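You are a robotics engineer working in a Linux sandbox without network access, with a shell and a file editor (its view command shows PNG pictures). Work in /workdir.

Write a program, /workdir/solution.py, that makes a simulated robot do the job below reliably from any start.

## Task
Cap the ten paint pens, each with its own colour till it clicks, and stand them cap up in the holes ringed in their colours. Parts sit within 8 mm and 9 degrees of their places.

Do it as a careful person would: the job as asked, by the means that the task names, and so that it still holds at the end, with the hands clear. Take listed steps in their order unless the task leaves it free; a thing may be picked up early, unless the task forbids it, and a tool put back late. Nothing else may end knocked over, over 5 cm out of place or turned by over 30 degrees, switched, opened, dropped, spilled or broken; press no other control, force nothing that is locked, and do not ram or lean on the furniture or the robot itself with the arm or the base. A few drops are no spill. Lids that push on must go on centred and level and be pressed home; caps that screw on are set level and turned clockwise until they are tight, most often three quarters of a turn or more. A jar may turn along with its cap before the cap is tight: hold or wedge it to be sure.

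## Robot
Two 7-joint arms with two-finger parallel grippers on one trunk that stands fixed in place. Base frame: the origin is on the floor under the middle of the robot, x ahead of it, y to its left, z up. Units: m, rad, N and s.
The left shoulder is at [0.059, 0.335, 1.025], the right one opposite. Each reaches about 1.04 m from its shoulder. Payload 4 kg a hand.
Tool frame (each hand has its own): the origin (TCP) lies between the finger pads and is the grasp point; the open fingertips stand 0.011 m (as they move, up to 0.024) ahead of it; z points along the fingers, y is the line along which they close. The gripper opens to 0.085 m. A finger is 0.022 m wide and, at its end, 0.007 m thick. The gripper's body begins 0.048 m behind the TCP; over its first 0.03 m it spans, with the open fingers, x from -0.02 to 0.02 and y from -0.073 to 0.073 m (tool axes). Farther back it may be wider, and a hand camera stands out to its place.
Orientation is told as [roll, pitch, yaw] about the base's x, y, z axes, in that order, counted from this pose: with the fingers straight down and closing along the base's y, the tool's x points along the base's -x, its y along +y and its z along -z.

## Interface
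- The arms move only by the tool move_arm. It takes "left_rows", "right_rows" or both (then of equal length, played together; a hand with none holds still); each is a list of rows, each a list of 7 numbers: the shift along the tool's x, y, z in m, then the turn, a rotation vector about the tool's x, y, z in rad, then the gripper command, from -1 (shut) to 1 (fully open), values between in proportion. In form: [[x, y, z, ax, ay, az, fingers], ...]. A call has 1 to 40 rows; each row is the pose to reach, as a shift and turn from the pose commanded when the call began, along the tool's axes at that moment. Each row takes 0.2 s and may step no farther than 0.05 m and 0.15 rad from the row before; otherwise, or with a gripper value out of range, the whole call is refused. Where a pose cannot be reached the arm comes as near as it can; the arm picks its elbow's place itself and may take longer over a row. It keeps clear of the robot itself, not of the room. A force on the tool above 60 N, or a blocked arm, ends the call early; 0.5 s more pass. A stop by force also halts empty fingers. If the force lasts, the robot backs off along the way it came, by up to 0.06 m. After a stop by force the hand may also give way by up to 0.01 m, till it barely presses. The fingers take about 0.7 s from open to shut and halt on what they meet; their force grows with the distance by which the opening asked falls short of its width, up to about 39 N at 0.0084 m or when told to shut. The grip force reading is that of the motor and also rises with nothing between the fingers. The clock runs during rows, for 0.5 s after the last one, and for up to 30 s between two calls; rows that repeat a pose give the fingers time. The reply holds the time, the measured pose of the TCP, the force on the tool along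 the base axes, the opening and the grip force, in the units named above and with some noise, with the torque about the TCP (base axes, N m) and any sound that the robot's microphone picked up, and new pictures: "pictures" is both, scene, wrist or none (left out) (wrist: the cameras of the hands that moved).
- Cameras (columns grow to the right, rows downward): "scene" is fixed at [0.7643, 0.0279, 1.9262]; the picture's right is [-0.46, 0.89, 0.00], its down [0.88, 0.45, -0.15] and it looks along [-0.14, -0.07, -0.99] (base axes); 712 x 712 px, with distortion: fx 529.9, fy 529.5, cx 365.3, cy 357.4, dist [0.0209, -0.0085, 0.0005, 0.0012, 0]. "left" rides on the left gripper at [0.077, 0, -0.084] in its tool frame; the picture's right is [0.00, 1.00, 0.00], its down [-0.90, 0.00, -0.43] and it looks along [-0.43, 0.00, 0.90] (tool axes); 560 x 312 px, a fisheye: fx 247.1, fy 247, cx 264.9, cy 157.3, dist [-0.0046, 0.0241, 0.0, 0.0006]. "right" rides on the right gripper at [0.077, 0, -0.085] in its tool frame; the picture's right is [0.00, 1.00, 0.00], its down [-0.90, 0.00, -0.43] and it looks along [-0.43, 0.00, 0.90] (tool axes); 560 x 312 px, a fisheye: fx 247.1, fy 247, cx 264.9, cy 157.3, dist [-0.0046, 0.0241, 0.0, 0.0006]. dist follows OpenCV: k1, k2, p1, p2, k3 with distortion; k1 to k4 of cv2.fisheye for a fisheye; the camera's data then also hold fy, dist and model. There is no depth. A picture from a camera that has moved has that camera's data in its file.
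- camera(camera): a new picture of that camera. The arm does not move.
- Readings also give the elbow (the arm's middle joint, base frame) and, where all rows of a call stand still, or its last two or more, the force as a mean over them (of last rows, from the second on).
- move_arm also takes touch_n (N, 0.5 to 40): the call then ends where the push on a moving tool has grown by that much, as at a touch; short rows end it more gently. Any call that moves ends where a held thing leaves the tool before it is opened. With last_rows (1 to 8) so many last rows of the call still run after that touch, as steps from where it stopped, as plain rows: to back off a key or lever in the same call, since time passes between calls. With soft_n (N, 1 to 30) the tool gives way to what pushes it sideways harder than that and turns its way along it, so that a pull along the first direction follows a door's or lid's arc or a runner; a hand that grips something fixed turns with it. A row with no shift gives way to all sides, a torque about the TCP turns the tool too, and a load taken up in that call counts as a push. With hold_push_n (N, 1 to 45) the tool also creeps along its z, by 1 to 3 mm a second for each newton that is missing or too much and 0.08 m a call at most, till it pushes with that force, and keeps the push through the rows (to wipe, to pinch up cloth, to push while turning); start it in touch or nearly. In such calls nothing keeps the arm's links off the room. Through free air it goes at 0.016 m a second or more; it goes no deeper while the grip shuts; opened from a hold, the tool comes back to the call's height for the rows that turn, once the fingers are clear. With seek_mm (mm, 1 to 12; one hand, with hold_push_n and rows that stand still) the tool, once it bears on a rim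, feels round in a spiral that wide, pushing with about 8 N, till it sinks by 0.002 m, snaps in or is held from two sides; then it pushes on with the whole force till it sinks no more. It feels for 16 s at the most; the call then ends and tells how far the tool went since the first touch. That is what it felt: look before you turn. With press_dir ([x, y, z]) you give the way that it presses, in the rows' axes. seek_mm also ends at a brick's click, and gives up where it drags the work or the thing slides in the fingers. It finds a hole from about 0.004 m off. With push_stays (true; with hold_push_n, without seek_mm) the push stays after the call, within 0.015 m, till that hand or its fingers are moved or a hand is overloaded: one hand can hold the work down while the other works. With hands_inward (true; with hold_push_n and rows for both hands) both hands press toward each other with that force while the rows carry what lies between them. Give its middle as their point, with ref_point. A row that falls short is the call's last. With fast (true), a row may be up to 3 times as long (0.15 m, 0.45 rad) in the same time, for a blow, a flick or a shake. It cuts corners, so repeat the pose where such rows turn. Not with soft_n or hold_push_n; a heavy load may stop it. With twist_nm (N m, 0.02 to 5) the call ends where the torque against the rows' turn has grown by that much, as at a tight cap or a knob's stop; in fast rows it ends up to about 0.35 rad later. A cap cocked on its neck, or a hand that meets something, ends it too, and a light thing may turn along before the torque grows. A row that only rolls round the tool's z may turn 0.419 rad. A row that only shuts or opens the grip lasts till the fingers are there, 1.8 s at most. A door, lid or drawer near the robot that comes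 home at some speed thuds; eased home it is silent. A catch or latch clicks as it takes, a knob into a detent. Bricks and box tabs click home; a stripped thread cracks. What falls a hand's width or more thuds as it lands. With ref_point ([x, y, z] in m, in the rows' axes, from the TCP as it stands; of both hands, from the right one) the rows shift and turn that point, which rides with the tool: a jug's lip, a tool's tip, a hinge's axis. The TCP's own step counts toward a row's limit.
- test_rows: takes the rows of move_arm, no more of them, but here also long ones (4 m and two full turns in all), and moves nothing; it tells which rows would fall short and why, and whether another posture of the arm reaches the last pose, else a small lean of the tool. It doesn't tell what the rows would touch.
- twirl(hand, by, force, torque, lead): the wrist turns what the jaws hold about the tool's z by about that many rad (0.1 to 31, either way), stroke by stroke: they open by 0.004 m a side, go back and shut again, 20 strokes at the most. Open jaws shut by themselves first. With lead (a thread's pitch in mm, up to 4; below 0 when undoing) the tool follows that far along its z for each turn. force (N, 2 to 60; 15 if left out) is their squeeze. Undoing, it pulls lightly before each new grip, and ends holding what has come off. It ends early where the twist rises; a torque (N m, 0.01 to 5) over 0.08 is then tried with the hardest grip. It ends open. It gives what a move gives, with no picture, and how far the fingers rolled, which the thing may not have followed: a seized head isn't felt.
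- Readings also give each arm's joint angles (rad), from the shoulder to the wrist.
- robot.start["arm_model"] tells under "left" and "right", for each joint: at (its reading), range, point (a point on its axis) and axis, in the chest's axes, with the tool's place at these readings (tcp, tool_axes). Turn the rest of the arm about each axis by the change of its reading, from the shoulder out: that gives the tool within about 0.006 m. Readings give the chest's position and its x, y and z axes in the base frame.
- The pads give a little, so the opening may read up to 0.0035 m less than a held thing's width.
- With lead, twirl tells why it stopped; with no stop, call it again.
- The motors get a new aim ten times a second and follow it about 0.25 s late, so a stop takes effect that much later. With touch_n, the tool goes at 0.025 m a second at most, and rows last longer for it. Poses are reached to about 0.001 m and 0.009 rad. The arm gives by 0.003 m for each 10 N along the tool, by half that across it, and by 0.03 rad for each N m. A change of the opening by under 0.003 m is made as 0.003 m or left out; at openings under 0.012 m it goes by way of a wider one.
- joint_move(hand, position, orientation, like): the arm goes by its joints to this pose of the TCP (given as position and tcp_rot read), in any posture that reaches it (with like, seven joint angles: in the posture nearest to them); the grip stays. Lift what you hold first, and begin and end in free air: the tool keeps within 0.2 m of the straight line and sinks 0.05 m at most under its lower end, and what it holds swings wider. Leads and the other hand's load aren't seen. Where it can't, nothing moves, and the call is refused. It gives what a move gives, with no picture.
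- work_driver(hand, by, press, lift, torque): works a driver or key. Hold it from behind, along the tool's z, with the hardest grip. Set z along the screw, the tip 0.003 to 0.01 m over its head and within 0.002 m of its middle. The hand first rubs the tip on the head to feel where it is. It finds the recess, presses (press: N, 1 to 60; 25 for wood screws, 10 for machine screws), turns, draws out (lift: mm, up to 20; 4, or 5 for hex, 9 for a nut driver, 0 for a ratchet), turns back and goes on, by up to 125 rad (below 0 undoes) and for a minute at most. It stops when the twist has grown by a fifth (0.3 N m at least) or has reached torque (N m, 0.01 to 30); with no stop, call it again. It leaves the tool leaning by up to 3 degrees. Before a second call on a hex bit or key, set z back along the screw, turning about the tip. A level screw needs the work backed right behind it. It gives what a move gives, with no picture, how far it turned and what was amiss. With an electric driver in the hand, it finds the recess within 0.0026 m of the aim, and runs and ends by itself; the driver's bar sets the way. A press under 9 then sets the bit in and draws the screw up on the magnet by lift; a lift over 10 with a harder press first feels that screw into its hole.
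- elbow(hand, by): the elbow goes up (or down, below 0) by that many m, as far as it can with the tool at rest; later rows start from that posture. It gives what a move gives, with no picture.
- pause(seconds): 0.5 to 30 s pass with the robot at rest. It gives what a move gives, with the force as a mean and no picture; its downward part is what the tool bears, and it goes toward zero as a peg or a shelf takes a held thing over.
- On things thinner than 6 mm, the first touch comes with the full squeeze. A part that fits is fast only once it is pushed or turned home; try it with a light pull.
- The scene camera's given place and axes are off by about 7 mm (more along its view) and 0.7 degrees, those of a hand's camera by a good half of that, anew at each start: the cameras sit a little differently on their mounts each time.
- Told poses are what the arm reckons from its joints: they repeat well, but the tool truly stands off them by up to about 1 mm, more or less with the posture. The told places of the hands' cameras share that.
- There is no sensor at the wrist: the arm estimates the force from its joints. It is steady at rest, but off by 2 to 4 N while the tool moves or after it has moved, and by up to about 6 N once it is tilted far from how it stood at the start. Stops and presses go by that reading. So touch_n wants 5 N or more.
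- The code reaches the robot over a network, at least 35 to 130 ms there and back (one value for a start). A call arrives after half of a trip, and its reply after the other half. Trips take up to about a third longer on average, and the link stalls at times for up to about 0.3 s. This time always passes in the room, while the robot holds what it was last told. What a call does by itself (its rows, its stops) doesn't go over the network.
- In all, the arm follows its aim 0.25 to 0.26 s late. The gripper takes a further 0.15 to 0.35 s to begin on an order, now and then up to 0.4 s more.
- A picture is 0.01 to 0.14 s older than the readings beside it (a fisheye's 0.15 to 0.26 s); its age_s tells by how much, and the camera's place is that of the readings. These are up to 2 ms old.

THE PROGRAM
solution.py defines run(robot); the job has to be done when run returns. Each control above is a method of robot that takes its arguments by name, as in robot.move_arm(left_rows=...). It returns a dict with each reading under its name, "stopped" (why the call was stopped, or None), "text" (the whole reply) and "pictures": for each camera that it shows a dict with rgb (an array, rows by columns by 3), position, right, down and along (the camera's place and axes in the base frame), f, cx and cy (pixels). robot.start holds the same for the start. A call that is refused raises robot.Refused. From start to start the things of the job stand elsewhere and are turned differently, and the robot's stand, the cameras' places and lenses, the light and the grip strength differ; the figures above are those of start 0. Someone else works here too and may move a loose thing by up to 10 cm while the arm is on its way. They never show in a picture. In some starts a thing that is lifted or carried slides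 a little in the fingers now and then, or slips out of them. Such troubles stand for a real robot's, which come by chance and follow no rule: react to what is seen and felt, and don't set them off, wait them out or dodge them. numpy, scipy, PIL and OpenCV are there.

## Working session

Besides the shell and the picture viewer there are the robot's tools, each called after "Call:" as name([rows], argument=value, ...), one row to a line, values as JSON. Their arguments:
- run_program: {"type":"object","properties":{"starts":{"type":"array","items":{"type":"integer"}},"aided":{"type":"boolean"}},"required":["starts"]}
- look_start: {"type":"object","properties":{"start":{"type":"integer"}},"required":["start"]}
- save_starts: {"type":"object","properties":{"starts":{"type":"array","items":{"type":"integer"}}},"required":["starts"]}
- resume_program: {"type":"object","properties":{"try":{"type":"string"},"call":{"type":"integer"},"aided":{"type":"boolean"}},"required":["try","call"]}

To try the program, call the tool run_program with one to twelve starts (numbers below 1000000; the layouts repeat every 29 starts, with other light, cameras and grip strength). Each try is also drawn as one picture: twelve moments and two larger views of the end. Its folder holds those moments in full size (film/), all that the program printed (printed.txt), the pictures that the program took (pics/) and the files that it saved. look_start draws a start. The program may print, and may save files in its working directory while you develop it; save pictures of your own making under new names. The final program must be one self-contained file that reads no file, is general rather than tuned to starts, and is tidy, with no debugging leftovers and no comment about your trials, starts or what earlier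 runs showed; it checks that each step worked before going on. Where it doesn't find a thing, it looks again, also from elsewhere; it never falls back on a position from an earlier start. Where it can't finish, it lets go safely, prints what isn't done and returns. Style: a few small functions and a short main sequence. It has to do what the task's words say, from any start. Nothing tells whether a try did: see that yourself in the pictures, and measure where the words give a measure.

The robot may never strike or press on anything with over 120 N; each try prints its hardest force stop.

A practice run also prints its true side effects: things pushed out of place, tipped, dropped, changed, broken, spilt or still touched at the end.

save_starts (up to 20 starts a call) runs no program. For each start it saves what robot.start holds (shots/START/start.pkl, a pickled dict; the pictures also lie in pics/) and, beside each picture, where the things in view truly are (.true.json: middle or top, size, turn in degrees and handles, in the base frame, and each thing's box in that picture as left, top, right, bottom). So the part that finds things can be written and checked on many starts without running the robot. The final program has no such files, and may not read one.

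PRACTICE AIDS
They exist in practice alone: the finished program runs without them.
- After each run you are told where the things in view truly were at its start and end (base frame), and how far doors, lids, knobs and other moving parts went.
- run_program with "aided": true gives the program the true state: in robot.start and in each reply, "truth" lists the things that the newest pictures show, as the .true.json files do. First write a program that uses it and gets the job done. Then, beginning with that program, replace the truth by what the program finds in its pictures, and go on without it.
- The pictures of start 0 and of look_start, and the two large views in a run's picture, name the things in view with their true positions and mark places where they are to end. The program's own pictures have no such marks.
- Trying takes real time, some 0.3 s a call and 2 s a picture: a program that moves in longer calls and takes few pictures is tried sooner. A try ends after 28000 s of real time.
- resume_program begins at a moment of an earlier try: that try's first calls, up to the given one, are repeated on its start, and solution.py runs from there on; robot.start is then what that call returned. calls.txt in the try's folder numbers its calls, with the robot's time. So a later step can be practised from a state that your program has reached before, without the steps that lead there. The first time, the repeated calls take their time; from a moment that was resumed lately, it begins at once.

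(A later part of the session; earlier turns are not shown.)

```bash
cd /workdir && ls && wc -l src/*.py && cat src/a_geo.py src/b_see.py
```

```text
base.py
c1.py
c2.py
c3.py
cols.pkl
cols2.pkl
dbg.py
exp.py
exp2.py
kin.py
log.txt
mk.sh
mock.py
model.py
pics
pics.pkl
probe1.py
runs
shots
show.py
sol.py
solution.py
src
start0
t1.py
t2.py
t25.py
t3.py
t4.py
tk.py
tv1.py
tv2.py
tv3.py
tv4.py
util.py
v
vis0.py
  127 src/a_geo.py
  150 src/b_see.py
  164 src/c_hand.py
  110 src/d_table.py
  118 src/e_plan.py
  255 src/f_job.py
   13 src/g_run.py
  937 total
"""Caps ten paint pens and stands each in the hole ringed in its colour.

A pose is a 4x4 matrix in the base frame. A pen's x axis points to its nib, a cap's to its closed end.
"""
import copy
import itertools
from dataclasses import dataclass

import cv2
import numpy as np
from numpy.linalg import inv, norm
from scipy.optimize import least_squares
from scipy.spatial.transform import Rotation

TABLE_Z, TRAY_FLOOR, RACK_HEIGHT, STAND_HEIGHT, HOLE_DEPTH = 0.760, 0.006, 0.021, 0.042, 0.034
PEN_R, PEN_HALF, CAP_R, CAP_HALF, CAP_SEAT = 0.0075, 0.064, 0.008, 0.020, 0.0507
TRAY_HALF, STAND_HALF = np.array([0.090, 0.130]), np.array([0.128, 0.047])
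PEGS = [(-0.064, 0.068), (0, 0.068), (0.064, 0.068), (-0.032, 0.1035), (0.032, 0.1035)]
UPPER_ARM, FOREARM, WRIST = 0.421, 0.314, 0.310
SAFE_Z = 1.05

PAINTS = {'red': (175, 38, 46), 'orange': (205, 75, 44), 'yellow': (200, 162, 24), 'green': (56, 132, 42),
          'teal': (32, 125, 100), 'blue': (40, 70, 142), 'purple': (66, 41, 86), 'pink': (190, 74, 95),
          'brown': (76, 49, 41), 'black': (37, 35, 32)}
GROUNDS = {'cloth': (46, 48, 57), 'wood': (150, 122, 86), 'mat': (100, 152, 112), 'white': (190, 185, 176)}
HOLES = {colour: np.array([0.046 * (i % 5) - (0.0805 if i < 5 else 0.1035), 0.023 if i < 5 else -0.023, 0])
         for i, colour in enumerate(PAINTS)}

rng = np.random.default_rng(0)


# ---------------------------------------------------------------- geometry

def place(shift=(0, 0, 0), turn=(0, 0, 0)):
    """Poses (one or many) from shifts and rotation vectors."""
    shift, turn = np.broadcast_arrays(np.asarray(shift, float), np.asarray(turn, float))
    pose = np.tile(np.eye(4), shift.shape[:-1] + (1, 1))
    pose[..., :3, :3], pose[..., :3, 3] = Rotation.from_rotvec(turn.copy()).as_matrix(), shift
    return pose


def shift(x=0.0, y=0.0, z=0.0):
    return place(np.stack(np.broadcast_arrays(x, y, z), -1))


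def turn(axis, degrees):
    return place(turn=np.radians(degrees)[..., None] * np.eye(3)['xyz'.index(axis)])


def steps(pose):
    """The shift and rotation vector of poses, side by side."""
    return np.concatenate([pose[..., :3, 3], Rotation.from_matrix(pose[..., :3, :3]).as_rotvec()], -1)


def apply(pose, points):
    return points @ np.swapaxes(pose[..., :3, :3], -1, -2) + pose[..., None, :3, 3]


def unit(v):
    return v / (norm(v, axis=-1, keepdims=True) + 1e-12)


def corners(low, high):
    return np.array(list(itertools.product(*zip(low, high))))


def rod(*rings):
    """Points round a body on the x axis, given as (x, radius) pairs."""
    angle = np.linspace(0, 2 * np.pi, 24, endpoint=False)
    return np.vstack([np.c_[np.full(24, x), r * np.cos(angle), r * np.sin(angle)] for x, r in rings])


def beads(start, end, radius):
    """A row of balls (x, y, z, radius) from start to end."""
    count = int(norm(np.subtract(end, start)) / max(0.6 * radius, 0.003)) + 2
    return np.c_[np.linspace(start, end, count), np.full(count, radius)]


def border(half, z, radius):
    x, y = half - radius
    loop = [(x, y, z), (x, -y, z), (-x, -y, z), (-x, y, z), (x, y, z)]
    return np.vstack([beads(a, b, radius) for a, b in zip(loop, loop[1:])])


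@dataclass(eq=False)
class Thing:
    kind: str
    colour: str = ''
    pose: np.ndarray = None

    def parts(self):
        """Convex pieces of the thing: the colours that each shows, and points that span it."""
        paint = (self.colour,)
        barrel = (self.colour, 'white'), rod((-PEN_HALF, PEN_R), (0.032, PEN_R))
        cap = rod((-CAP_HALF, CAP_R), (CAP_HALF, CAP_R))
        if self.kind == 'cap':
            return [(paint, cap)]
        if self.kind == 'pen':
            return [barrel, (('white',), rod((0.032, 0.0066), (0.044, 0.0066), (0.056, 0.003)))]
        if self.kind == 'capped pen':
            return [barrel, (paint, cap + (CAP_SEAT, 0, 0))]
        if self.kind == 'tray':
            return [(('wood',), corners((*-TRAY_HALF, 0), (*TRAY_HALF, 0.0095)))]
        return [((colour,), rod((0, 0.0183))[:, ::-1] + at) for colour, at in HOLES.items()]

    def pieces(self):
        """Convex pieces that cover the thing where it is."""
        if self.kind == 'stand':
            return [apply(self.pose, corners((*-STAND_HALF, -STAND_HEIGHT), (*STAND_HALF, 0)))]
        return [apply(self.pose, points) for _, points in self.parts()]

    def balls(self):
        """Balls that fill the thing where it is."""
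        if self.kind == 'cap':
            balls = beads((-0.0135, 0, 0), (0.0135, 0, 0), CAP_R)
        elif self.kind == 'tray':
            outward = np.sign(self.pose[1, 3])
            pegs = [beads((x, y * outward, 0.008), (x, y * outward, 0.0175), 0.0045) for x, y in PEGS]
            racks = [beads((x, -0.12 * outward, 0.016), (x, 0.038 * outward, 0.016), 0.003) for x in (-0.051, 0.019)]
            balls = np.vstack([border(TRAY_HALF, 0.008, 0.002), *pegs, *racks])
        elif self.kind == 'stand':
            balls = np.vstack([border(STAND_HALF + 0.002, -0.007, 0.009), border(STAND_HALF + 0.002, -0.024, 0.009),
                               border(STAND_HALF, -0.021, 0.021), border(STAND_HALF - 0.015, -0.021, 0.021)])
        else:
            balls = beads((-0.058, 0, 0), (0.054 if self.kind == 'pen' else 0.065, 0, 0), PEN_R)
        return np.c_[apply(self.pose, balls[:, :3]), balls[:, 3]]


# ---------------------------------------------------------------- seeing

def white_balance(rgb):
    """Gains that give the table cloth its usual tint."""
    dark = cv2.blur(rgb.astype(np.float32), (5, 5))[::3, ::3].reshape(-1, 3)
    tint = np.log(dark[(dark.min(1) > 20) & (dark.mean(1) < 85)] / GROUNDS['cloth'])
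    tint -= tint.mean(1, keepdims=True)
    cast = np.zeros(3)
    for reach in (0.12, 0.08, 0.05, 0.05):
        near = tint[norm(tint - cast, axis=1) < reach]
        cast = near.mean(0) if len(near) else cast
    return np.exp(-cast).astype(np.float32)


def colour_shares(tone):
    """For each known colour, how likely each pixel is to show it, allowing for shade, gloss and grain."""
    odds = {}
    for name, rgb in {**PAINTS, **GROUNDS}.items():
        gloss = 8 if name in PAINTS and name != 'black' else 0
        mean = np.add(rgb, 12.0 + gloss)
        shade, shine = 0.33 * np.array(rgb) / mean, (3 + 1.5 * gloss) / mean
        spread = np.outer(shade, shade) + np.outer(shine, shine) + np.diag((1.5 / mean) ** 2 + 0.028 ** 2)
        whiten = np.linalg.cholesky(inv(spread)).astype(np.float32)
        miss = (((tone - np.log(mean).astype(np.float32)) @ whiten) ** 2).sum(-1)
        odds[name] = np.linalg.det(whiten) * (3 if name in GROUNDS else 1) * (1 + miss / 8) ** -5.5
    total = sum(odds.values()) + 0.15
    return {name: (value / total).astype(np.float32) for name, value in odds.items()}


def outline(points, eye, spacing):
    """Evenly spaced points on a convex piece's outline as seen from eye, with their outward normals."""
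    middle = points.mean(0)
    ahead = unit(middle - eye)
    across = np.linalg.svd(ahead[None])[2][1:]
    flat = (points - eye) @ across.T / ((points - eye) @ ahead)[:, None] * norm(middle - eye)
    hull = cv2.convexHull(flat.astype(np.float32) * 1000, returnPoints=False)[:, 0]
    hull = np.r_[hull, hull[0]]
    way = np.r_[0, np.cumsum(norm(np.diff(flat[hull], axis=0), axis=1))]
    stops = np.linspace(0, way[-1], int(np.clip(way[-1] / spacing, 10, 90)), endpoint=False)
    edge = np.column_stack([np.interp(stops, way, axis) for axis in points[hull].T])
    normal = unit(np.cross(np.roll(edge, -1, 0) - np.roll(edge, 1, 0), edge - eye))
    return edge, normal * np.sign((normal * (edge - middle)).sum())


class View:
    """One picture from a hand's fisheye camera."""

    def __init__(self, picture, hand):
        self.picture, self.hand = picture, hand
        self.told = place(picture['position'])
        self.told[:3, :3] = np.column_stack([picture[axis] for axis in ('right', 'down', 'along')])
        self.rgb = cv2.GaussianBlur(picture['rgb'].astype(np.float32), (0, 0), 0.6) * hand.gain
        self.shares = colour_shares(np.log(self.rgb + 12))
        rows, columns = np.indices(self.rgb.shape[:2])
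        self.open = (np.hypot(columns - picture['cx'], rows - picture['cy']) < 1.1 * picture['f']).astype(np.float32)

    @property
    def pose(self):
        return self.told @ self.hand.mount

    def pixels(self, points, pose=None):
        pic = self.picture
        local = apply(inv(self.pose if pose is None else pose), points)
        off_axis = norm(local[..., :2], axis=-1) + 1e-9
        angle = np.arctan2(off_axis, local[..., 2])
        bent = angle * np.polyval([*pic['dist'][::-1], 1], angle ** 2)
        return local[..., :2] * (bent / off_axis)[..., None] * (pic['f'], pic['fy']) + (pic['cx'], pic['cy'])

    def sample(self, image, points):
        return cv2.remap(image, self.pixels(points).astype(np.float32), None, cv2.INTER_LINEAR)

    def share(self, looks):
        return sum(self.shares[name] for name in looks)

    def without(self, pieces, margin=0):
        """The same view with the pixels left out that convex pieces cover."""
        view, covered = copy.copy(self), np.zeros_like(self.open)
        for points in pieces:
            if apply(inv(self.pose), points)[:, 2].min() > 0.005:
                edge = outline(points, self.pose[:3, 3], 0.002)[0]
                cv2.fillPoly(covered, [np.round(self.pixels(edge)).astype(np.int32)], 1)
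        view.open = self.open * (1 - cv2.dilate(covered, None, iterations=margin))
        return view


def maximise(merit, spread, rounds=10, count=100):
    """Cross-entropy search round zero; returns the best trial."""
    best, mean, scatter = np.zeros(len(spread)), np.zeros(len(spread)), np.eye(len(spread))
    for _ in range(rounds):
        trials = np.vstack([best, mean, rng.multivariate_normal(mean, scatter, count)])
        elite = trials[np.argsort(-merit(trials * spread))[:count // 7]]
        scatter = 0.2 * scatter + 0.4 * np.cov(elite.T) + 0.3 * (elite - mean).T @ (elite - mean) / len(elite)
        best, mean = elite[0], elite.mean(0)
    return best * spread


EDGE=1
def fit(parts, guess, views, spread, stiffness=0.005):
    """Moves a thing from its guessed pose till its outlines meet the colour edges in the views.

    spread gives the expected error along and about the thing's axes. Returns the pose and the match, 0 to 1.
    """
    marks = []
    for view, (looks, points) in itertools.product(views, parts):
        eye = inv(guess) @ view.pose[:, 3]
        edge, normal = outline(points, eye[:3], 0.003)
        pixel = normal * norm(edge - eye[:3], axis=1, keepdims=True) / view.picture['f']
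        probes = edge + np.array([-3.0, -1.0, 1.0, 3.0])[:, None, None] * pixel
        seen = view.sample(view.open, apply(guess, probes)).min(0) > 0.9
        if seen.any():
            layers = np.dstack([view.share(looks), np.sqrt(view.rgb)])
            marks.append((view, layers, probes[:, seen].reshape(-1, 3)))
    if sum(len(probes) for *_, probes in marks) < 40:
        return guess, 0.0

    def match(moves):
        poses = guess @ place(moves[:, :3], moves[:, 3:])
        found = np.concatenate([view.sample(layers, apply(poses, probes)).reshape(len(poses), 4, -1, 4)
                                for view, layers, probes in marks], 2)
        deep, inner, outer, far = np.moveaxis(found[..., 0], 1, 0)
        sharp = np.tanh(norm(found[:, 1, :, 1:] - found[:, 2, :, 1:], axis=-1) / 5)
        return (deep - far).mean(1), (0.6 * (deep - far) + 0.4 * (inner - outer) + EDGE * sharp * (deep - far).clip(0)).mean(1)

    spread = np.asarray(spread, float) + 1e-9
    move = maximise(lambda m: match(m)[1] - stiffness * ((m / spread) ** 2).sum(1), spread)
    return guess @ place(move[:3], move[3:]), match(move[None])[0][0]


def scan(parts, views, height, low, high, yaws, count=3, cell=0.003):
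    """The likeliest level poses of a thing at this height, with its middle between low and high."""
    shapes = [(looks, *outline(points, np.array([0, 0, 10.0]), 0.009)) for looks, points in parts]
    pad = int(max(norm(edge, axis=1).max() for _, edge, _ in shapes) / cell) + 4
    xs, ys = (np.arange(a - pad * cell, b + pad * cell, cell) for a, b in zip(low, high))
    grid = np.stack(np.meshgrid(xs, ys, [height], indexing='ij'), -1)[:, :, 0]
    weights = [view.sample(view.open, grid) / norm(grid - view.pose[:3, 3], axis=-1) ** 4 for view in views]
    maps = {looks: sum(w * view.sample(view.share(looks), grid) for view, w in zip(views, weights)) / (sum(weights) + 1)
            for looks, _, _ in shapes}
    rows, columns = len(xs) - 2 * pad, len(ys) - 2 * pad
    scores = np.zeros((len(yaws), rows, columns), np.float32)
    for (score, yaw), (looks, edge, normal), sign in itertools.product(zip(scores, yaws), shapes, (1, -1)):
        for i, j, _ in np.round(apply(turn('z', yaw), edge - sign * 0.004 * normal) / cell).astype(int) + pad:
            score += sign * maps[looks][i:i + rows, j:j + columns]
    poses = []
    for _ in range(count):
        k, i, j = np.unravel_index(scores.argmax(), scores.shape)
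        poses.append(place(grid[i + pad, j + pad]) @ turn('z', yaws[k]))
        scores[:, max(i - pad // 2, 0):i + pad // 2, max(j - pad // 2, 0):j + pad // 2] = -np.inf
    return poses
```

```bash
cd /workdir && cat src/c_hand.py src/d_table.py
```

```text
# ---------------------------------------------------------------- the arms

class Setback(Exception):
    """A step did not work out; what is known of the things is up to date, so it can be tried anew."""


def fingertip(width):
    return 0.0245 - 0.0135 * (width / 0.085) ** 2


def hand_boxes(width, inner=None):
    """Boxes (low, high) that make up the +y half of a hand; inner takes in what the pads sweep as they shut."""
    gap, tip = width / 2, fingertip(width)
    return np.array([[(-0.011, inner or gap, tip - 0.010), (0.011, gap + 0.007, tip)],
                     [(-0.011, inner or gap, tip - 0.042), (0.011, gap + 0.013, tip - 0.007)],
                     [(-0.018, gap, -0.048), (0.018, gap + 0.034, tip - 0.042)],
                     [(-0.020, -0.020, -0.100), (0.020, max(0.065, gap + 0.03), -0.045)],
                     [(-0.056, -0.020, -0.140), (0.040, 0.040, -0.080)],
                     [(0.040, -0.017, -0.125), (0.099, 0.018, -0.080)],
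                     [(-0.080, -0.020, -0.330), (0.046, 0.046, -0.140)]])


def clearance(poses, boxes, balls):
    """For each tool pose, the least gap between the boxes, mirrored in y, and balls given as x, y, z, radius."""
    local = apply(inv(poses), balls[:, :3]).astype(np.float32)
    x, y, z = local[..., 0], np.abs(local[..., 1]), local[..., 2]
    least = np.full(len(poses), 1.0)
    for low, high in boxes.astype(np.float32):
        dx, dy, dz = (np.maximum(a - v, v - b) for a, b, v in zip(low, high, (x, y, z)))
        gaps = np.sqrt(dx.clip(0) ** 2 + dy.clip(0) ** 2 + dz.clip(0) ** 2) + np.maximum(np.maximum(dx, dy), dz).clip(max=0)
        least = np.minimum(least, (gaps - balls[:, 3]).min(1, initial=1.0))
    return least


def box_corners(boxes):
    return [corners(*box) * (1, side, 1) for box in boxes for side in (1, -1)]


def over(value, limit, scale):
    return (np.maximum(value - limit, 0) / scale) ** 2


def aim(target, distance, heading=0, tilt=0, twist=0):
    """A tool pose that points at target, tilted from straight down toward heading, the camera on the far side."""
    return place(target) @ turn('z', heading) @ turn('y', -tilt) @ turn('x', 180) @ turn('z', twist) @ shift(z=-distance)


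class Hand:
    """One arm with its gripper and camera. hold is the pose of its load in the tool frame."""

    def __init__(self, name, start):
        self.name, self.side = name, 1 if name == 'left' else -1
        self.shoulder = start['chest position'] + np.array(start['arm_model'][name]['point'][1]) @ start['chest axes']
        self.gain = white_balance(start['pictures'][name]['rgb'])
        self.park = aim((0.64, 0.42 * self.side, SAFE_Z), 0, tilt=15)
        self.mount, self.opening, self.load, self.hold = np.eye(4), 0.03, None, None
        self.read(start)

    def read(self, reply):
        self.pose = place(reply[self.name + '_position'], Rotation.from_euler('xyz', reply[self.name + '_tcp_rot']).as_rotvec())
        self.pose = self.pose @ turn('y', 180)
        self.width, self.last_joint = reply[self.name + '_grip_width'], reply[self.name + '_joint angles'][6]
        if self.load:
            self.load.pose = self.pose @ self.hold

    def posture(self, poses):
        """The stretch from shoulder to wrist, the wrist's bend and about the last joint's angle."""
        x, z = poses[..., :3, 0], poses[..., :3, 2]
        wrist = poses[..., :3, 3] - WRIST * z - self.shoulder
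        stretch, outward = norm(wrist, axis=-1), unit(wrist * (1, 1, 0))
        at_wrist = np.arccos(((stretch ** 2 + FOREARM ** 2 - UPPER_ARM ** 2) / (2 * stretch * FOREARM)).clip(-1, 1))
        slope = np.arcsin(wrist[..., 2] / stretch) - at_wrist
        ahead = (z * outward).sum(-1)
        bend = np.arccos((ahead * np.cos(slope) + z[..., 2] * np.sin(slope)).clip(-1, 1))
        level = outward - (ahead / (1.001 - z[..., 2]))[..., None] * (z - (0, 0, 1))
        roll = np.arctan2((np.cross(level, x) * z).sum(-1), (level * x).sum(-1)) - 0.8 * np.cross(outward, z)[..., 2]
        return stretch, bend, (roll * self.side + np.pi) % (2 * np.pi) - np.pi

    def strain(self, poses):
        """0 for easy poses, about 2 at the edge of the arm's range and far more beyond it."""
        stretch, bend, roll = self.posture(poses)
        return (over(stretch, 0.66, 0.05) + over(stretch, 0.72, 0.003) + over(-stretch, -0.38, 0.05)
                + over(bend, 1.5, 0.3) + over(bend, 1.85, 0.03) + over(-bend, -0.35, 0.4)
                + over(np.abs(roll), 1.2, 1.2) + over(np.abs(roll), 2.6, 0.08))

    def raised(self, pose):
        """The pose lifted over all that stands on the table, and drawn in where it would be out of reach."""
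        pose = shift(z=max(0, SAFE_Z - pose[2, 3])) @ pose
        wrist = pose[:3, 3] - WRIST * pose[:3, 2] - self.shoulder
        excess = norm(wrist[:2]) - np.sqrt(max(0.71 ** 2 - wrist[2] ** 2, 0))
        return place(-max(excess, 0) * unit(wrist * (1, 1, 0))) @ pose

    def path(self, goals):
        """Poses a row apart through the goals, rolling the way that keeps the last joint in its range."""
        poses, last_joint = [self.pose], self.last_joint
        for goal in goals:
            start, change = poses[-1], inv(poses[-1]) @ goal
            swing = unit(np.cross((0, 0, 1), change[:3, 2])) * np.arccos(change[2, 2].clip(-1, 1))
            twist = steps(place(turn=-swing) @ change)[5]
            if abs(twist) + norm(swing) > 0.3:
                wanted = (self.posture(goal)[2] - last_joint) * self.side
                twist += 2 * np.pi * np.round((wanted - twist) / (2 * np.pi))
            last_joint += twist * self.side
            count = int(max(norm(change[:3, 3]) / 0.048, np.hypot(norm(swing), twist) / 0.145)) + 1
            part = np.arange(1, count + 1)[:, None] / count
            if norm(change[:3, 3]) + abs(twist) + norm(swing) > 1e-6:
                poses += list(start @ place(part * change[:3, 3], part * swing) @ place(turn=part * (0, 0, twist)))
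        return np.array(poses[1:] or poses)

    def pieces(self):
        return [apply(self.pose, points) for points in box_corners(hand_boxes(self.width))]

    def balls(self, pose, width):
        """Balls along the edges of the hand, were it at this pose."""
        edges = [beads(points[k], points[k + 1], 0.001) for points in box_corners(hand_boxes(width)) for k in (0, 2, 4, 6)]
        balls = np.vstack([edge[np.linspace(0, len(edge) - 1, 5).astype(int)] for edge in edges])
        return np.c_[apply(pose, balls[:, :3]), balls[:, 3]]


class Rig:
    """Both arms; every move keeps the hands' readings up to date."""

    def __init__(self, robot):
        self.robot = robot
        self.hands = [Hand(name, robot.start) for name in ('left', 'right')]

    def other(self, hand):
        return self.hands[hand is self.hands[0]]

    def holder(self, thing):
        return next((hand for hand in self.hands if hand.load is thing), None)

    def move(self, goals, settle=0, **options):
        """Moves each given hand through its list of poses; the hands finish together and rest for settle rows."""
        paths = {hand: hand.path(poses) for hand, poses in goals.items()}
        length, origins = max(map(len, paths.values())) + settle, {hand: hand.pose for hand in goals}
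        for first in range(0, length, 40):
            rows = {}
            for hand, path in paths.items():
                poses = path[np.minimum(np.arange(first, min(first + 40, length)), len(path) - 1)]
                fingers = np.full(len(poses), hand.opening / 0.0425 - 1)
                rows[hand.name + '_rows'] = np.c_[steps(inv(origins[hand]) @ poses), fingers].tolist()
                origins[hand] = poses[-1]
            reply = self.robot.move_arm(**rows, **options)
            for hand in self.hands:
                hand.read(reply)
            if reply['stopped']:
                break
        for hand in self.hands:
            if hand.load and hand.width < 0.009:
                lost, hand.load = hand.load, None
                lost.pose = None
                raise Setback(f'the {lost.colour} {lost.kind} slipped from the {hand.name} hand')
        return reply

    def fingers(self, hand, opening):
        hand.opening = opening
        self.move({hand: [hand.pose]})

    def look(self, *hands):
        pieces = [piece for hand in self.hands for piece in hand.pieces()]
        return [View(self.robot.camera(camera=hand.name)['pictures'][hand.name], hand).without(pieces) for hand in hands]


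# ---------------------------------------------------------------- the table

class Table:
    """What is known of the things. A thing's pose is None while it is lost."""

    def __init__(self):
        self.stand, self.trays = Thing('stand'), [Thing('tray'), Thing('tray')]
        self.pens = {colour: Thing('pen', colour) for colour in PAINTS}
        self.caps = {colour: Thing('cap', colour) for colour in PAINTS}
        self.stood = []

    def things(self, but=()):
        every = [self.stand, *self.trays, *self.pens.values(), *self.caps.values()]
        return [thing for thing in every if thing.pose is not None and thing not in but]

    def balls(self, but=()):
        return np.vstack([np.zeros((0, 4))] + [thing.balls() for thing in self.things(but)])

    def floor(self, point):
        """The height of what lies under a point."""
        tops = [(tray, TRAY_HALF, TRAY_FLOOR) for tray in self.trays] + [(self.stand, STAND_HALF, STAND_HEIGHT)]
        return TABLE_Z + max([0] + [height for thing, half, height in tops if thing.pose is not None
                                    and (np.abs((inv(thing.pose) @ (*point[:3], 1))[:2]) < half).all()])

    def seat(self, colour):
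        """The pose of a pen that stands in its hole."""
        return self.stand.pose @ place(HOLES[colour]) @ shift(z=PEN_HALF - HOLE_DEPTH) @ turn('y', -90)

    def guesses(self, thing, views, low, high):
        """Poses to start a fit from, each with how far off it may be."""
        if thing.kind == 'stand':
            poses = scan(thing.parts(), views, TABLE_Z + STAND_HEIGHT, low, high, np.arange(0, 360, 4), 1)
            return [(pose, (0.003, 0.003, 0.001, 0.005, 0.005, 0.02)) for pose in poses]
        if thing.kind == 'tray':
            poses = scan(thing.parts(), views, TABLE_Z, low, high, np.arange(-40, 41, 4), 1)
            return [(pose, (0.003, 0.003, 0, 0, 0, 0.02)) for pose in poses]
        is_cap, guesses = thing.kind == 'cap', []
        yaws = np.arange(0, 180, 15) if is_cap else np.arange(0, 360, 6)
        for pose in scan(thing.parts(), views, TABLE_Z + (0.013 if is_cap else 0.018), low, high, yaws, 4 if is_cap else 2):
            foot = self.floor(pose[:3, 3]) - pose[2, 3]
            racked = not is_cap and self.floor(pose[:3, 3]) == TABLE_Z + TRAY_FLOOR
            guesses.append((shift(z=foot + (RACK_HEIGHT - TRAY_FLOOR if racked else CAP_R)) @ pose,
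                            (0.004, 0.004, 0.0015, 0, 0.03, 0.12 if is_cap else 0.04)))
            if is_cap:
                guesses.append((shift(z=foot + CAP_HALF) @ pose @ turn('y', -90), (0.001, 0.006, 0.006, 0, 0, 0)))
        return guesses

    def find(self, thing, views, low, high):
        """Looks for a thing between low and high; sets its pose, or None."""
        hiders = [self.pens[colour] for colour in self.stood]
        if thing.kind != 'stand':
            hiders += [self.stand] + [self.pens[thing.colour]] * (thing.kind == 'cap')
        pieces = [piece for other in hiders if other.pose is not None for piece in other.pieces()]
        views = [view.without(pieces, 1) for view in views]
        fits = [(*fit(thing.parts(), pose, views, spread), spread) for pose, spread in self.guesses(thing, views, low, high)]
        pose, match, spread = max(fits, key=lambda found: found[1])
        pose, thing.match = fit(thing.parts(), pose, views, np.multiply(spread, 0.4), 0.001)
        thing.pose = pose if thing.match > 0.35 else None
        if thing is self.stand and thing.pose is not None:
            for colour in self.stood:
                self.pens[colour].pose = self.seat(colour)

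    def recheck(self, thing, views, reach=0.12):
        """Looks for a thing round its last known place."""
        self.find(thing, views, thing.pose[:2, 3] - reach, thing.pose[:2, 3] + reach)
        return thing.pose is not None

    def find_all(self, views, but=()):
        self.find(self.stand, views, (0.45, -0.35), (0.9, 0.35))
        for tray, side in zip(self.trays, (1, -1)):
            self.find(tray, views, (0.45, 0.3 * side - 0.25), (0.9, 0.3 * side + 0.25))
        for thing in [*self.pens.values(), *self.caps.values()]:
            if thing not in but and thing.colour not in self.stood:
                self.find(thing, views, (0.42, -0.66), (0.92, 0.66))


def ring_sightings(view, stand):
    """Where the view shows the middles of the stand's rings: pairs of a place on the stand and a pixel."""
    guess = scan(stand.parts(), [view], stand.pose[2, 3], stand.pose[:2, 3] - 0.03, stand.pose[:2, 3] + 0.03,
                 np.degrees(steps(stand.pose)[5]) + np.arange(-4, 5, 2), 1)[0]
    pose = fit(stand.parts(), guess, [view], (0.003, 0.003, 0.003, 0.01, 0.01, 0.02))[0]
    for (looks, points), hole in zip(stand.parts(), HOLES.values()):
        if view.sample(view.open, apply(pose, (points - hole) * 1.3 + hole)[None]).min() > 0.9:
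            ring, match = fit([(looks, points - hole)], pose @ place(hole), [view], (0.001, 0.001, 0, 0, 0, 0))
            if match > 0.5:
                yield hole, view.pixels(ring[None, :3, 3])[0]


def solve_mounts(hands, views, stand):
    """Corrects where the cameras sit on the hands, so that all views agree on the stand; tells whether they do."""
    sightings = [(view, *map(np.array, zip(*seen))) for view in views if (seen := list(ring_sightings(view, stand)))]
    if any(sum(len(holes) for view, holes, _ in sightings if view.hand is hand) < 12 for hand in hands):
        return False
    level = place((*stand.pose[:2, 3], TABLE_Z + STAND_HEIGHT), (0, 0, steps(stand.pose)[5]))
    expected = np.array([(1, 1, 0.001, 0.008, 0.008, 1)] + [(0.004,) * 3 + (0.007,) * 3] * 2).ravel()

    def misses(x):
        moved, *mounts = place(*np.split(x.reshape(3, 6), 2, axis=1))
        return np.concatenate([(view.pixels(apply(level @ moved, holes), view.told @ mounts[hands.index(view.hand)]) - pixels).ravel()
                               for view, holes, pixels in sightings] + [0.5 * x / expected])

    best = least_squares(misses, np.zeros(18), x_scale=0.01, loss='soft_l1', f_scale=0.5)
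    solve_mounts.last=best,sightings,level
    if best.fun[:-18].std() > 0.8:
        return False
    for hand, x in zip(hands, best.x.reshape(3, 6)[1:]):
        hand.mount = place(x[:3], x[3:])
    return True
```

```bash
cd /workdir && cat src/e_plan.py src/f_job.py src/g_run.py
```

```text
# ---------------------------------------------------------------- planning

HOVER, APART, TIP = 0.07, 0.075, fingertip(0.016)


def hold_at(station, deep, lean):
    """A rod's pose in the tool frame: gripped at station along it, the fingertips deep past its axis.

    At lean 0 its x axis points to the camera's side, at 90 into the hand.
    """
    return shift(z=TIP - deep) @ turn('y', lean) @ shift(x=-station)


def centred(hold):
    """The nearest pose that shut fingers allow."""
    return shift(x=hold[0, 3], z=hold[2, 3]) @ turn('y', np.degrees(np.arctan2(-hold[2, 0], hold[0, 0])))


def tightness(gap):
    return over(-gap, -0.004, 0.0025) + over(-gap, 0, 0.001)


def plan_pick(hand, thing, table, station):
    """The grip on a lying or upright rod with the most room round the fingers: its cost, tool pose and opening."""
    middle, is_cap, upright = thing.pose[:3, 3], thing.kind == 'cap', abs(thing.pose[2, 0]) > 0.7
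    balls = table.balls(but=[thing])
    distance = norm(balls[:, :3] - middle, axis=1)
    balls = balls[(distance < 0.075) | ((distance < 0.25) & (balls[:, 2] + balls[:, 3] > TABLE_Z + 0.035))]
    boxes, floor = hand_boxes(0.0205, CAP_R), table.floor(middle)
    tips = np.vstack(box_corners(boxes[:4]))
    if upright:
        base = place(middle) @ turn('y', -90)
        starts = [(base @ turn('x', roll), 90, 0, (0.003, 0.002, 15, 35)) for roll in (0, 90, 180, 270)]
        station, deep = 0.008, 0.008
    else:
        axis = thing.pose[:3, 0]
        base = place(middle) @ turn('z', np.degrees(np.arctan2(axis[1], axis[0]))) @ turn('y', -np.degrees(np.arcsin(axis[2])))
        starts = [(base @ turn('x', 180), 0, flip, (0.01, 0.003, 15, 12)) for flip in (0, 180)]
        deep = 0.0045 if is_cap else 0.009
    plans = []
    for base, lean, flip, spread in starts:
        def tools(m):
            return base @ turn('x', m[:, 3]) @ inv(hold_at(station + m[:, 0], deep + m[:, 1], lean + m[:, 2])) @ turn('z', flip)

        def cost(m):
            poses = tools(m)
            return (tightness(clearance(poses, boxes, balls)) + tightness(apply(poses, tips)[..., 2].min(1) - floor + 0.001)
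                    + over(-m[:, 1], 0, 0.005) + over(-deep - m[:, 1], 0.002, 0.001) + over(m[:, 1], 0, 0.003)
                    + (m[:, 0] / 0.014) ** 2 + over(np.abs(m[:, 0]), 0.018, 0.002)
                    + over(np.arccos(-poses[:, 2, 2].clip(-1, 1)), 0, 0.8)
                    + hand.strain(poses @ shift(z=-HOVER)) + over(hand.posture(poses)[0], 0.715, 0.003)
                    + 0.1 * norm(steps(inv(hand.pose) @ poses)[:, 3:], axis=1))

        best = maximise(lambda m: -cost(m), np.array(spread), 9, 140)[None]
        spare = clearance(tools(best), boxes, balls)[0] - 0.003
        plans.append((cost(best)[0], tools(best)[0], 0.0205 + np.clip(spare, 0, 0.006)))
        plan_pick.last=plans[-1][0],best[0]+(0,deep,0,0),spare+.003
        plans[-1]+=(plan_pick.last,)
    best=min(plans, key=lambda plan: plan[0]); plan_pick.last=best[3]
    return best[:3]


def show_pose(holder_pose, pose, pen_pose):
    """Where the second hand waits beside its meeting pose, so that each camera sees the other's load."""
    z, axis = pose[..., :3, 2], pen_pose[..., :3, 0]
    across = z - axis * (z * axis).sum(-1, keepdims=True)
    return place(APART * (holder_pose[..., :3, 2] - across)) @ pose


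def plan_meeting(holder, second, holds, width, centre):
    """Places holder's pen in the air for the second hand to have it in one of holds.

    Returns the pen's pose, the second hand's roll about it and the hold.
    """
    options = list(itertools.product(range(0, 360, 30), holds))
    grips = np.array([turn('x', roll) @ inv(hold) for roll, hold in options])
    first = inv(holder.hold)
    gaps = clearance(grips, hand_boxes(width), holder.balls(first, holder.width))
    between = np.degrees(np.arccos((grips[:, :3, 2] @ first[:3, 2]).clip(-1, 1)))
    awkward = tightness(gaps - 0.003) + ((between - 90) / 40) ** 2
    heading, rise, spin = np.array(list(itertools.product(range(0, 360, 20), range(-45, 61, 15), range(0, 360, 20)))).T
    pens = place(centre) @ turn('z', heading) @ turn('y', -rise) @ turn('x', spin) @ shift(x=-0.02)

    def cost(hand, poses):
        lowest = apply(poses, np.vstack(box_corners(hand_boxes(0.03)[4:])))[..., 2].min(-1)
        return (hand.strain(poses) + over(poses[:, 2, 2], -0.6, 0.4) + over(hand.side * poses[:, 1, 2], -0.4, 0.3)
                + over(-lowest, -0.96, 0.02))

    own = cost(holder, pens @ first) + (rise / 90) ** 2
    pens, own = pens[np.argsort(own)[:250]], np.sort(own)[:250]
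    plans = []
    for k in np.argsort(awkward)[:24]:
        total = own + awkward[k] + cost(second, pens @ grips[k]) + cost(second, show_pose(pens @ first, pens @ grips[k], pens))
        plans.append((total.min(), pens[total.argmin()], *options[k]))
    plan_meeting.last=min(plan[0] for plan in plans)
    return min(plans, key=lambda plan: plan[0])[1:]


def plan_standing(hand, hold, table, colour):
    """The cost and tool pose of the easiest way to stand a pen that is held so."""
    yaw, short = np.array(list(itertools.product(range(0, 360, 10), (0, 0.007, 0.014)))).T
    poses = table.seat(colour) @ turn('x', yaw) @ shift(x=short) @ inv(hold)
    balls = np.vstack([table.stand.balls()] + [table.pens[other].balls() for other in table.stood])
    cost = (hand.strain(poses) + hand.strain(shift(z=0.145 - short) @ poses) + 60 * short
            + tightness(clearance(poses, hand_boxes(0.026), balls) - 0.002)
            + over(np.arccos(-poses[:, 2, 2].clip(-1, 1)), 0, 0.9) + over(poses[:, 2, 2], -0.5, 0.05))
    return cost.min(), poses[cost.argmin()]


def plan_watch(watcher, hole, worker, pose):
    """A pose from which to see a pen go into its hole, clear of the hand at pose that brings it."""
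    heading, tilt = np.array(list(itertools.product(range(20, 130, 10), (45, 55)))).T
    poses = aim(hole + (0, 0, 0.04), 0.21, -watcher.side * heading, tilt)
    gaps = clearance(poses, hand_boxes(0.03), np.vstack([worker.balls(shift(z=z) @ pose, 0.03) for z in (0, 0.07, 0.145)]))
    sideways = np.abs(unit(poses[:, :2, 2]) @ pose[:2, 1])
    return poses[np.argmin(watcher.strain(poses) + over(-gaps, -0.07, 0.02) + over(-sideways, -1, 0.5))]


# ---------------------------------------------------------------- the job

class Job:
    def __init__(self, robot):
        self.rig, self.table = Rig(robot), Table()

    def loads(self):
        return [hand.load for hand in self.rig.hands if hand.load]

    def travel(self, goals):
        """Takes the hands to their goals, over the top of what is in the way; a hand with no goal parks."""
        routes, balls = {}, self.table.balls(but=self.loads())
        for hand in self.rig.hands:
            goal = goals.get(hand, hand.park)
            poses, boxes = hand.path([goal])[:-1], hand_boxes(max(hand.width, hand.opening))
            lowest = apply(poses, np.vstack([*box_corners(boxes), apply(hand.hold, rod((-0.07, 0.01), (0.07, 0.01)))[::6]]
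                                            if hand.load else box_corners(boxes)))[..., 2].min(1, initial=2)
            tall = balls[balls[:, 2] > TABLE_Z + 0.06]
            near = (norm(poses[:, None, :2, 3] - tall[:, :2], axis=2) < 0.18).any(1)
            blocked = (lowest < np.where(near, TABLE_Z + 0.15, TABLE_Z + 0.055)).any()
            close = norm(steps(inv(hand.pose) @ goal) / (0.02, 0.02, 0.1, 0.2, 0.2, 0.2)) < 1
            routes[hand] = [hand.raised(hand.pose), hand.raised(goal), goal] if blocked and not close else [goal]
        reply = self.rig.move(routes, settle=2)
        for hand, route in routes.items():
            if reply['stopped'] or norm(steps(inv(hand.pose) @ route[-1]) / np.repeat((0.008, 0.06), 3)) > 1:
                raise Setback(f'the {hand.name} hand did not get to its goal ({reply["stopped"]})')

    def table_views(self, *hands):
        pieces = [piece for load in self.loads() for piece in load.pieces()]
        return [view.without(pieces, 3) for view in self.rig.look(*hands)]

    def survey(self, attempt=0):
        """Pictures of the whole work area; each further attempt looks from other places."""
        views, heading = [], (0, -30, 20)[attempt % 3]
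        for x in (0.56, 0.75):
            self.travel({hand: aim((x, (0.3 + heading / 400) * hand.side, TABLE_Z), 0.25, heading * hand.side, 20) for hand in self.rig.hands})
            views += self.table_views(*self.rig.hands)
        return views

    def prepare(self):
        """Calibrates both cameras on the stand's rings and finds everything."""
        stand = self.table.stand
        for attempt in range(4):
            overview = self.survey(attempt)
            self.table.find(stand, overview, (0.45, -0.35), (0.9, 0.35))
            if stand.pose is None:
                continue
            views = []
            for distance, tilt, twist in ((0.13, 38, -85), (0.19, 42, 0), (0.13, 38, 85)):
                self.travel({hand: aim(stand.pose[:3, 3], distance, -70 * hand.side, tilt, twist * hand.side) for hand in self.rig.hands})
                views += self.rig.look(*self.rig.hands)
            if solve_mounts(self.rig.hands, views + overview, stand):
                self.table.find_all(overview)
                return
        raise Setback('the stand was not seen well enough to calibrate the cameras')

    def locate(self, *things):
        """Looks again, from more and more places, while any of the things is lost."""
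        for attempt in range(3):
            if any(thing.pose is None for thing in things):
                self.table.find_all(self.survey(attempt), but=self.loads())
        for thing in things:
            if thing.pose is None:
                raise Setback(f'the {thing.colour} {thing.kind} is not to be seen')

    def sight_grip(self, hand, thing, station):
        """Hovers over a thing till a fresh picture confirms the planned grip."""
        hand.opening, seen = 0.036, False
        for _ in range(4):
            cost, grip, opening = plan_pick(hand, thing, self.table, station)
            hover = grip @ shift(z=-HOVER)
            if seen and norm(steps(inv(hand.pose) @ hover) / np.repeat((0.045, 0.5), 3)) < 1:
                return grip, opening
            self.travel({hand: hover})
            views = self.table_views(hand)
            for other in self.table.things(but=[thing, self.table.stand, *self.loads()]):
                if other.kind in ('cap', 'tray') and norm(other.balls()[:, :3] - thing.pose[:3, 3], axis=1).min() < 0.05:
                    spread = (0.002, 0.002, 0, 0, 0, 0.01) if other.kind == 'tray' else (0.002, 0.002, 0.001, 0, 0.02, 0.05)
                    pose, match = fit(other.parts(), other.pose, views, spread)
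                    other.pose = pose if match > 0.5 else other.pose
            seen = self.table.recheck(thing, views)
            if not seen:
                raise Setback(f'the {thing.colour} {thing.kind} is not where it was')
        raise Setback(f'no steady view of the {thing.colour} {thing.kind}')

    def pick(self, hand, thing, station=0.0):
        grip, hand.opening = self.sight_grip(hand, thing, station)
        self.rig.move({hand: [grip @ shift(z=-0.05), grip @ shift(z=-0.022)]}, settle=2)
        self.rig.move({hand: [grip]}, touch_n=8)
        if norm(hand.pose[:3, 3] - grip[:3, 3]) < 0.005:
            self.rig.fingers(hand, 0)
            if 0.012 < hand.width < 0.018:
                hand.load, hand.hold = thing, centred(inv(hand.pose) @ thing.pose)
                self.rig.move({hand: [shift(z=0.02) @ hand.pose, shift(z=0.02) @ hand.pose @ shift(z=-0.06)]}, settle=1)
                return
            self.rig.fingers(hand, 0.024)
        self.rig.move({hand: [hand.pose @ shift(z=-HOVER)]})
        raise Setback(f'missed the {thing.colour} {thing.kind}')

    def release(self, hand, opening=0.026):
        hand.load = None
        self.rig.fingers(hand, opening)

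    def check_holds(self, views):
        """Measures how each load sits in its fingers."""
        for hand in self.rig.hands:
            if hand.load:
                pitch = 0.05 if hand.load.kind == 'cap' else 0.04
                pose, hand.load.match = fit(hand.load.parts(), hand.load.pose, views, (0.003, 0.0005, 0.003, 0, pitch, 0.005))
                hand.hold = centred(inv(hand.pose) @ pose)
                hand.load.pose = hand.pose @ hand.hold

    def meet(self, holder, second, holds, width):
        """Brings the hands together and measures their loads; returns second's roll about the pen and its hold."""
        centre = (np.clip(np.mean([tray.pose[0, 3] for tray in self.table.trays if tray.pose is not None] or 0.64), 0.6, 0.68), 0, 1.03)
        pen, roll, hold = plan_meeting(holder, second, holds, width, centre)
        first = pen @ inv(holder.hold)
        self.travel({holder: first, second: show_pose(first, pen @ turn('x', roll) @ inv(hold), pen)})
        self.check_holds(self.rig.look(holder, second))
        return roll, hold

    def line_up(self, holder, second, pose):
        """Brings the second hand from beside the meeting place to pose."""
        self.rig.move({second: [show_pose(holder.pose, pose, holder.load.pose), pose]}, settle=1)

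    def hand_over(self, giver, holds):
        pen, taker = giver.load, self.rig.other(giver)
        taker.opening = 0.032
        roll, hold = self.meet(giver, taker, holds, 0.032)
        grip = pen.pose @ turn('x', roll) @ inv(hold)
        self.line_up(giver, taker, grip @ shift(z=-0.04))
        self.rig.move({taker: [grip]}, settle=1)
        self.rig.fingers(taker, 0)
        if not 0.012 < taker.width < 0.018:
            self.rig.fingers(taker, 0.032)
            self.rig.move({taker: [taker.pose @ shift(z=-HOVER)]})
            raise Setback(f'the {taker.name} hand missed the {pen.colour} pen')
        taker.load, taker.hold = pen, centred(inv(taker.pose) @ pen.pose)
        self.release(giver, 0.032)
        self.rig.move({giver: [giver.pose @ shift(z=-HOVER)]})

    def press_cap(self, pen_hand, cap_hand):
        pen, cap = pen_hand.load, cap_hand.load
        roll, _ = self.meet(pen_hand, cap_hand, [cap_hand.hold @ shift(x=-CAP_SEAT)], cap_hand.width)
        origin = pen.pose

        def at(short):
            return origin @ turn('x', roll) @ shift(x=CAP_SEAT + short) @ inv(cap_hand.hold)

        self.line_up(pen_hand, cap_hand, at(0.045))
        reply = self.rig.move({cap_hand: [at(0.006)]}, touch_n=8)
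        short = (inv(pen.pose) @ cap.pose)[0, 3] - CAP_SEAT
        if short < 0.012 and reply.get('heard') != 'snap':
            reply = self.rig.move({cap_hand: [at(-0.02)]}, touch_n=25)
        if reply.get('heard') != 'snap':
            self.rig.move({cap_hand: [at(0.06)]})
            raise Setback(f'the {cap.colour} cap stopped {short * 1000:.0f} mm short')
        self.rig.move({cap_hand: [at(0)]})
        pen.kind = 'capped pen'
        del self.table.caps[pen.colour]
        self.release(cap_hand, 0.032)
        self.rig.move({cap_hand: [cap_hand.pose @ shift(z=-HOVER)]})

    def stand_pen(self, hand):
        pen, watcher, table = hand.load, self.rig.other(hand), self.table
        for _ in range(3):
            grip = plan_standing(hand, hand.hold, table, pen.colour)[1]
            seat = table.seat(pen.colour)
            self.travel({hand: shift(z=seat[2, 3] + 0.145 - (grip @ hand.hold)[2, 3]) @ grip,
                         watcher: plan_watch(watcher, seat[:3, 3] - (0, 0, PEN_HALF - HOLE_DEPTH), hand, grip)})
            self.check_holds(views := self.rig.look(watcher, hand))
            if not table.recheck(table.stand, [view.without(pen.pieces(), 2) for view in views]):
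                raise Setback('the stand is not where it was')
            if norm(table.seat(pen.colour)[:2, 3] - pen.pose[:2, 3]) < 0.02:
                break
        grip = plan_standing(hand, hand.hold, table, pen.colour)[1]
        short = (grip @ hand.hold)[2, 3] - table.seat(pen.colour)[2, 3]
        above = shift(z=HOLE_DEPTH + 0.012 - short) @ grip
        self.rig.move({hand: [shift(z=0.145 - short) @ grip, above]}, settle=2)
        self.check_holds(self.rig.look(watcher))
        self.rig.move({hand: [above]})
        self.rig.move({hand: [shift(z=-0.006) @ grip]}, touch_n=7)
        if pen.pose[2, 3] - table.seat(pen.colour)[2, 3] > HOLE_DEPTH - 0.012:
            self.rig.move({hand: [shift(z=0.13) @ hand.pose]})
            raise Setback(f'the {pen.colour} pen missed its hole')
        self.release(hand)
        table.stood.append(pen.colour)
        pen.pose = table.seat(pen.colour)
        self.rig.move({hand: [hand.pose @ shift(z=-0.05)]}, settle=1)
        self.rig.look(watcher)

    def fetch_pen(self, hand, pen):
        other = self.rig.other(hand)
        if self.rig.holder(pen) is None:
            self.locate(pen)
            if plan_pick(hand, pen, self.table, -0.012)[0] < plan_pick(other, pen, self.table, -0.033)[0] + 2:
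                self.pick(hand, pen, -0.012)
            else:
                self.pick(other, pen, -0.033)
        if other.load is pen:
            self.hand_over(other, [hold_at(station, 0.009, lean) for station in (0.004, -0.045) for lean in (0, 180)])

    def fetch_cap(self, hand, cap):
        if hand.load is not cap:
            self.locate(cap)
            self.pick(hand, cap)
            self.check_mouth(hand)

    def check_mouth(self, hand):
        cap, view = hand.load, self.rig.look(hand)[0]
        self.check_holds([view])
        end = np.sign((inv(cap.pose) @ view.pose[:, 3])[0])
        face = view.sample(view.rgb, apply(cap.pose, rod((end * CAP_HALF, 0.001), (end * CAP_HALF, 0.0035)))[None]).mean((0, 1))
        cap.dark = face.sum() / sum(PAINTS[cap.colour])
        if abs(inv(cap.pose)[0, :3] @ hand.pose[:3, 2]) < 0.7 and (cap.dark < 0.5) == (end > 0):
            hand.hold = centred(hand.hold @ turn('y', 180))
            cap.pose = hand.pose @ hand.hold

    def cap_pen(self, colour):
        pen, cap = self.table.pens[colour], self.table.caps[colour]
        self.locate(cap)
        cap_hand = self.rig.holder(cap) or min(self.rig.hands, key=lambda hand: plan_pick(hand, cap, self.table, 0)[0])
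        pen_hand = self.rig.other(cap_hand)
        self.fetch_pen(pen_hand, pen)
        self.fetch_cap(cap_hand, cap)
        self.press_cap(pen_hand, cap_hand)

    def regrip(self, pen):
        """Passes a capped pen between the hands till one has it by the cap in a way that can stand it."""
        tops = [hold_at(0.057, 0.009, 90 - tilt) for tilt in (0, 15, 25, 35, 45, 55)]
        for _ in range(3):
            holder = self.rig.holder(pen)
            if plan_standing(holder, holder.hold, self.table, pen.colour)[0] < 8:
                return holder
            costs = {hand: [plan_standing(hand, hold, self.table, pen.colour)[0] for hold in tops] for hand in self.rig.hands}
            taker = self.rig.other(holder)
            if min(costs[taker]) < max(5, min(costs[holder])):
                self.hand_over(holder, [tops[np.argmin(costs[taker])]])
            else:
                self.hand_over(holder, [hold_at(station, 0.009, lean) for station in (0.018, 0.004, -0.045) for lean in (0, 180)])
        raise Setback(f'found no grip to stand the {pen.colour} pen')

    def finish_pen(self, colour):
        pen = self.table.pens[colour]
        if pen.kind == 'pen':
            self.cap_pen(colour)
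        self.stand_pen(self.regrip(pen))

    def crowding(self, colour):
        """How near the stand a pen or its cap lies; those go first, before standing pens are in the way."""
        things = [thing for thing in self.table.things() if thing.colour == colour]
        holes = apply(self.table.stand.pose, np.array(list(HOLES.values())))
        return min([norm(holes[:, :2] - thing.pose[:2, 3], axis=1).min() for thing in things], default=1)


def run(robot):
    job = Job(robot)
    job.prepare()
    for colour in sorted(PAINTS, key=job.crowding):
        for _ in range(4):
            try:
                job.finish_pen(colour)
                break
            except Setback as setback:
                print(setback)
        else:
            return
```

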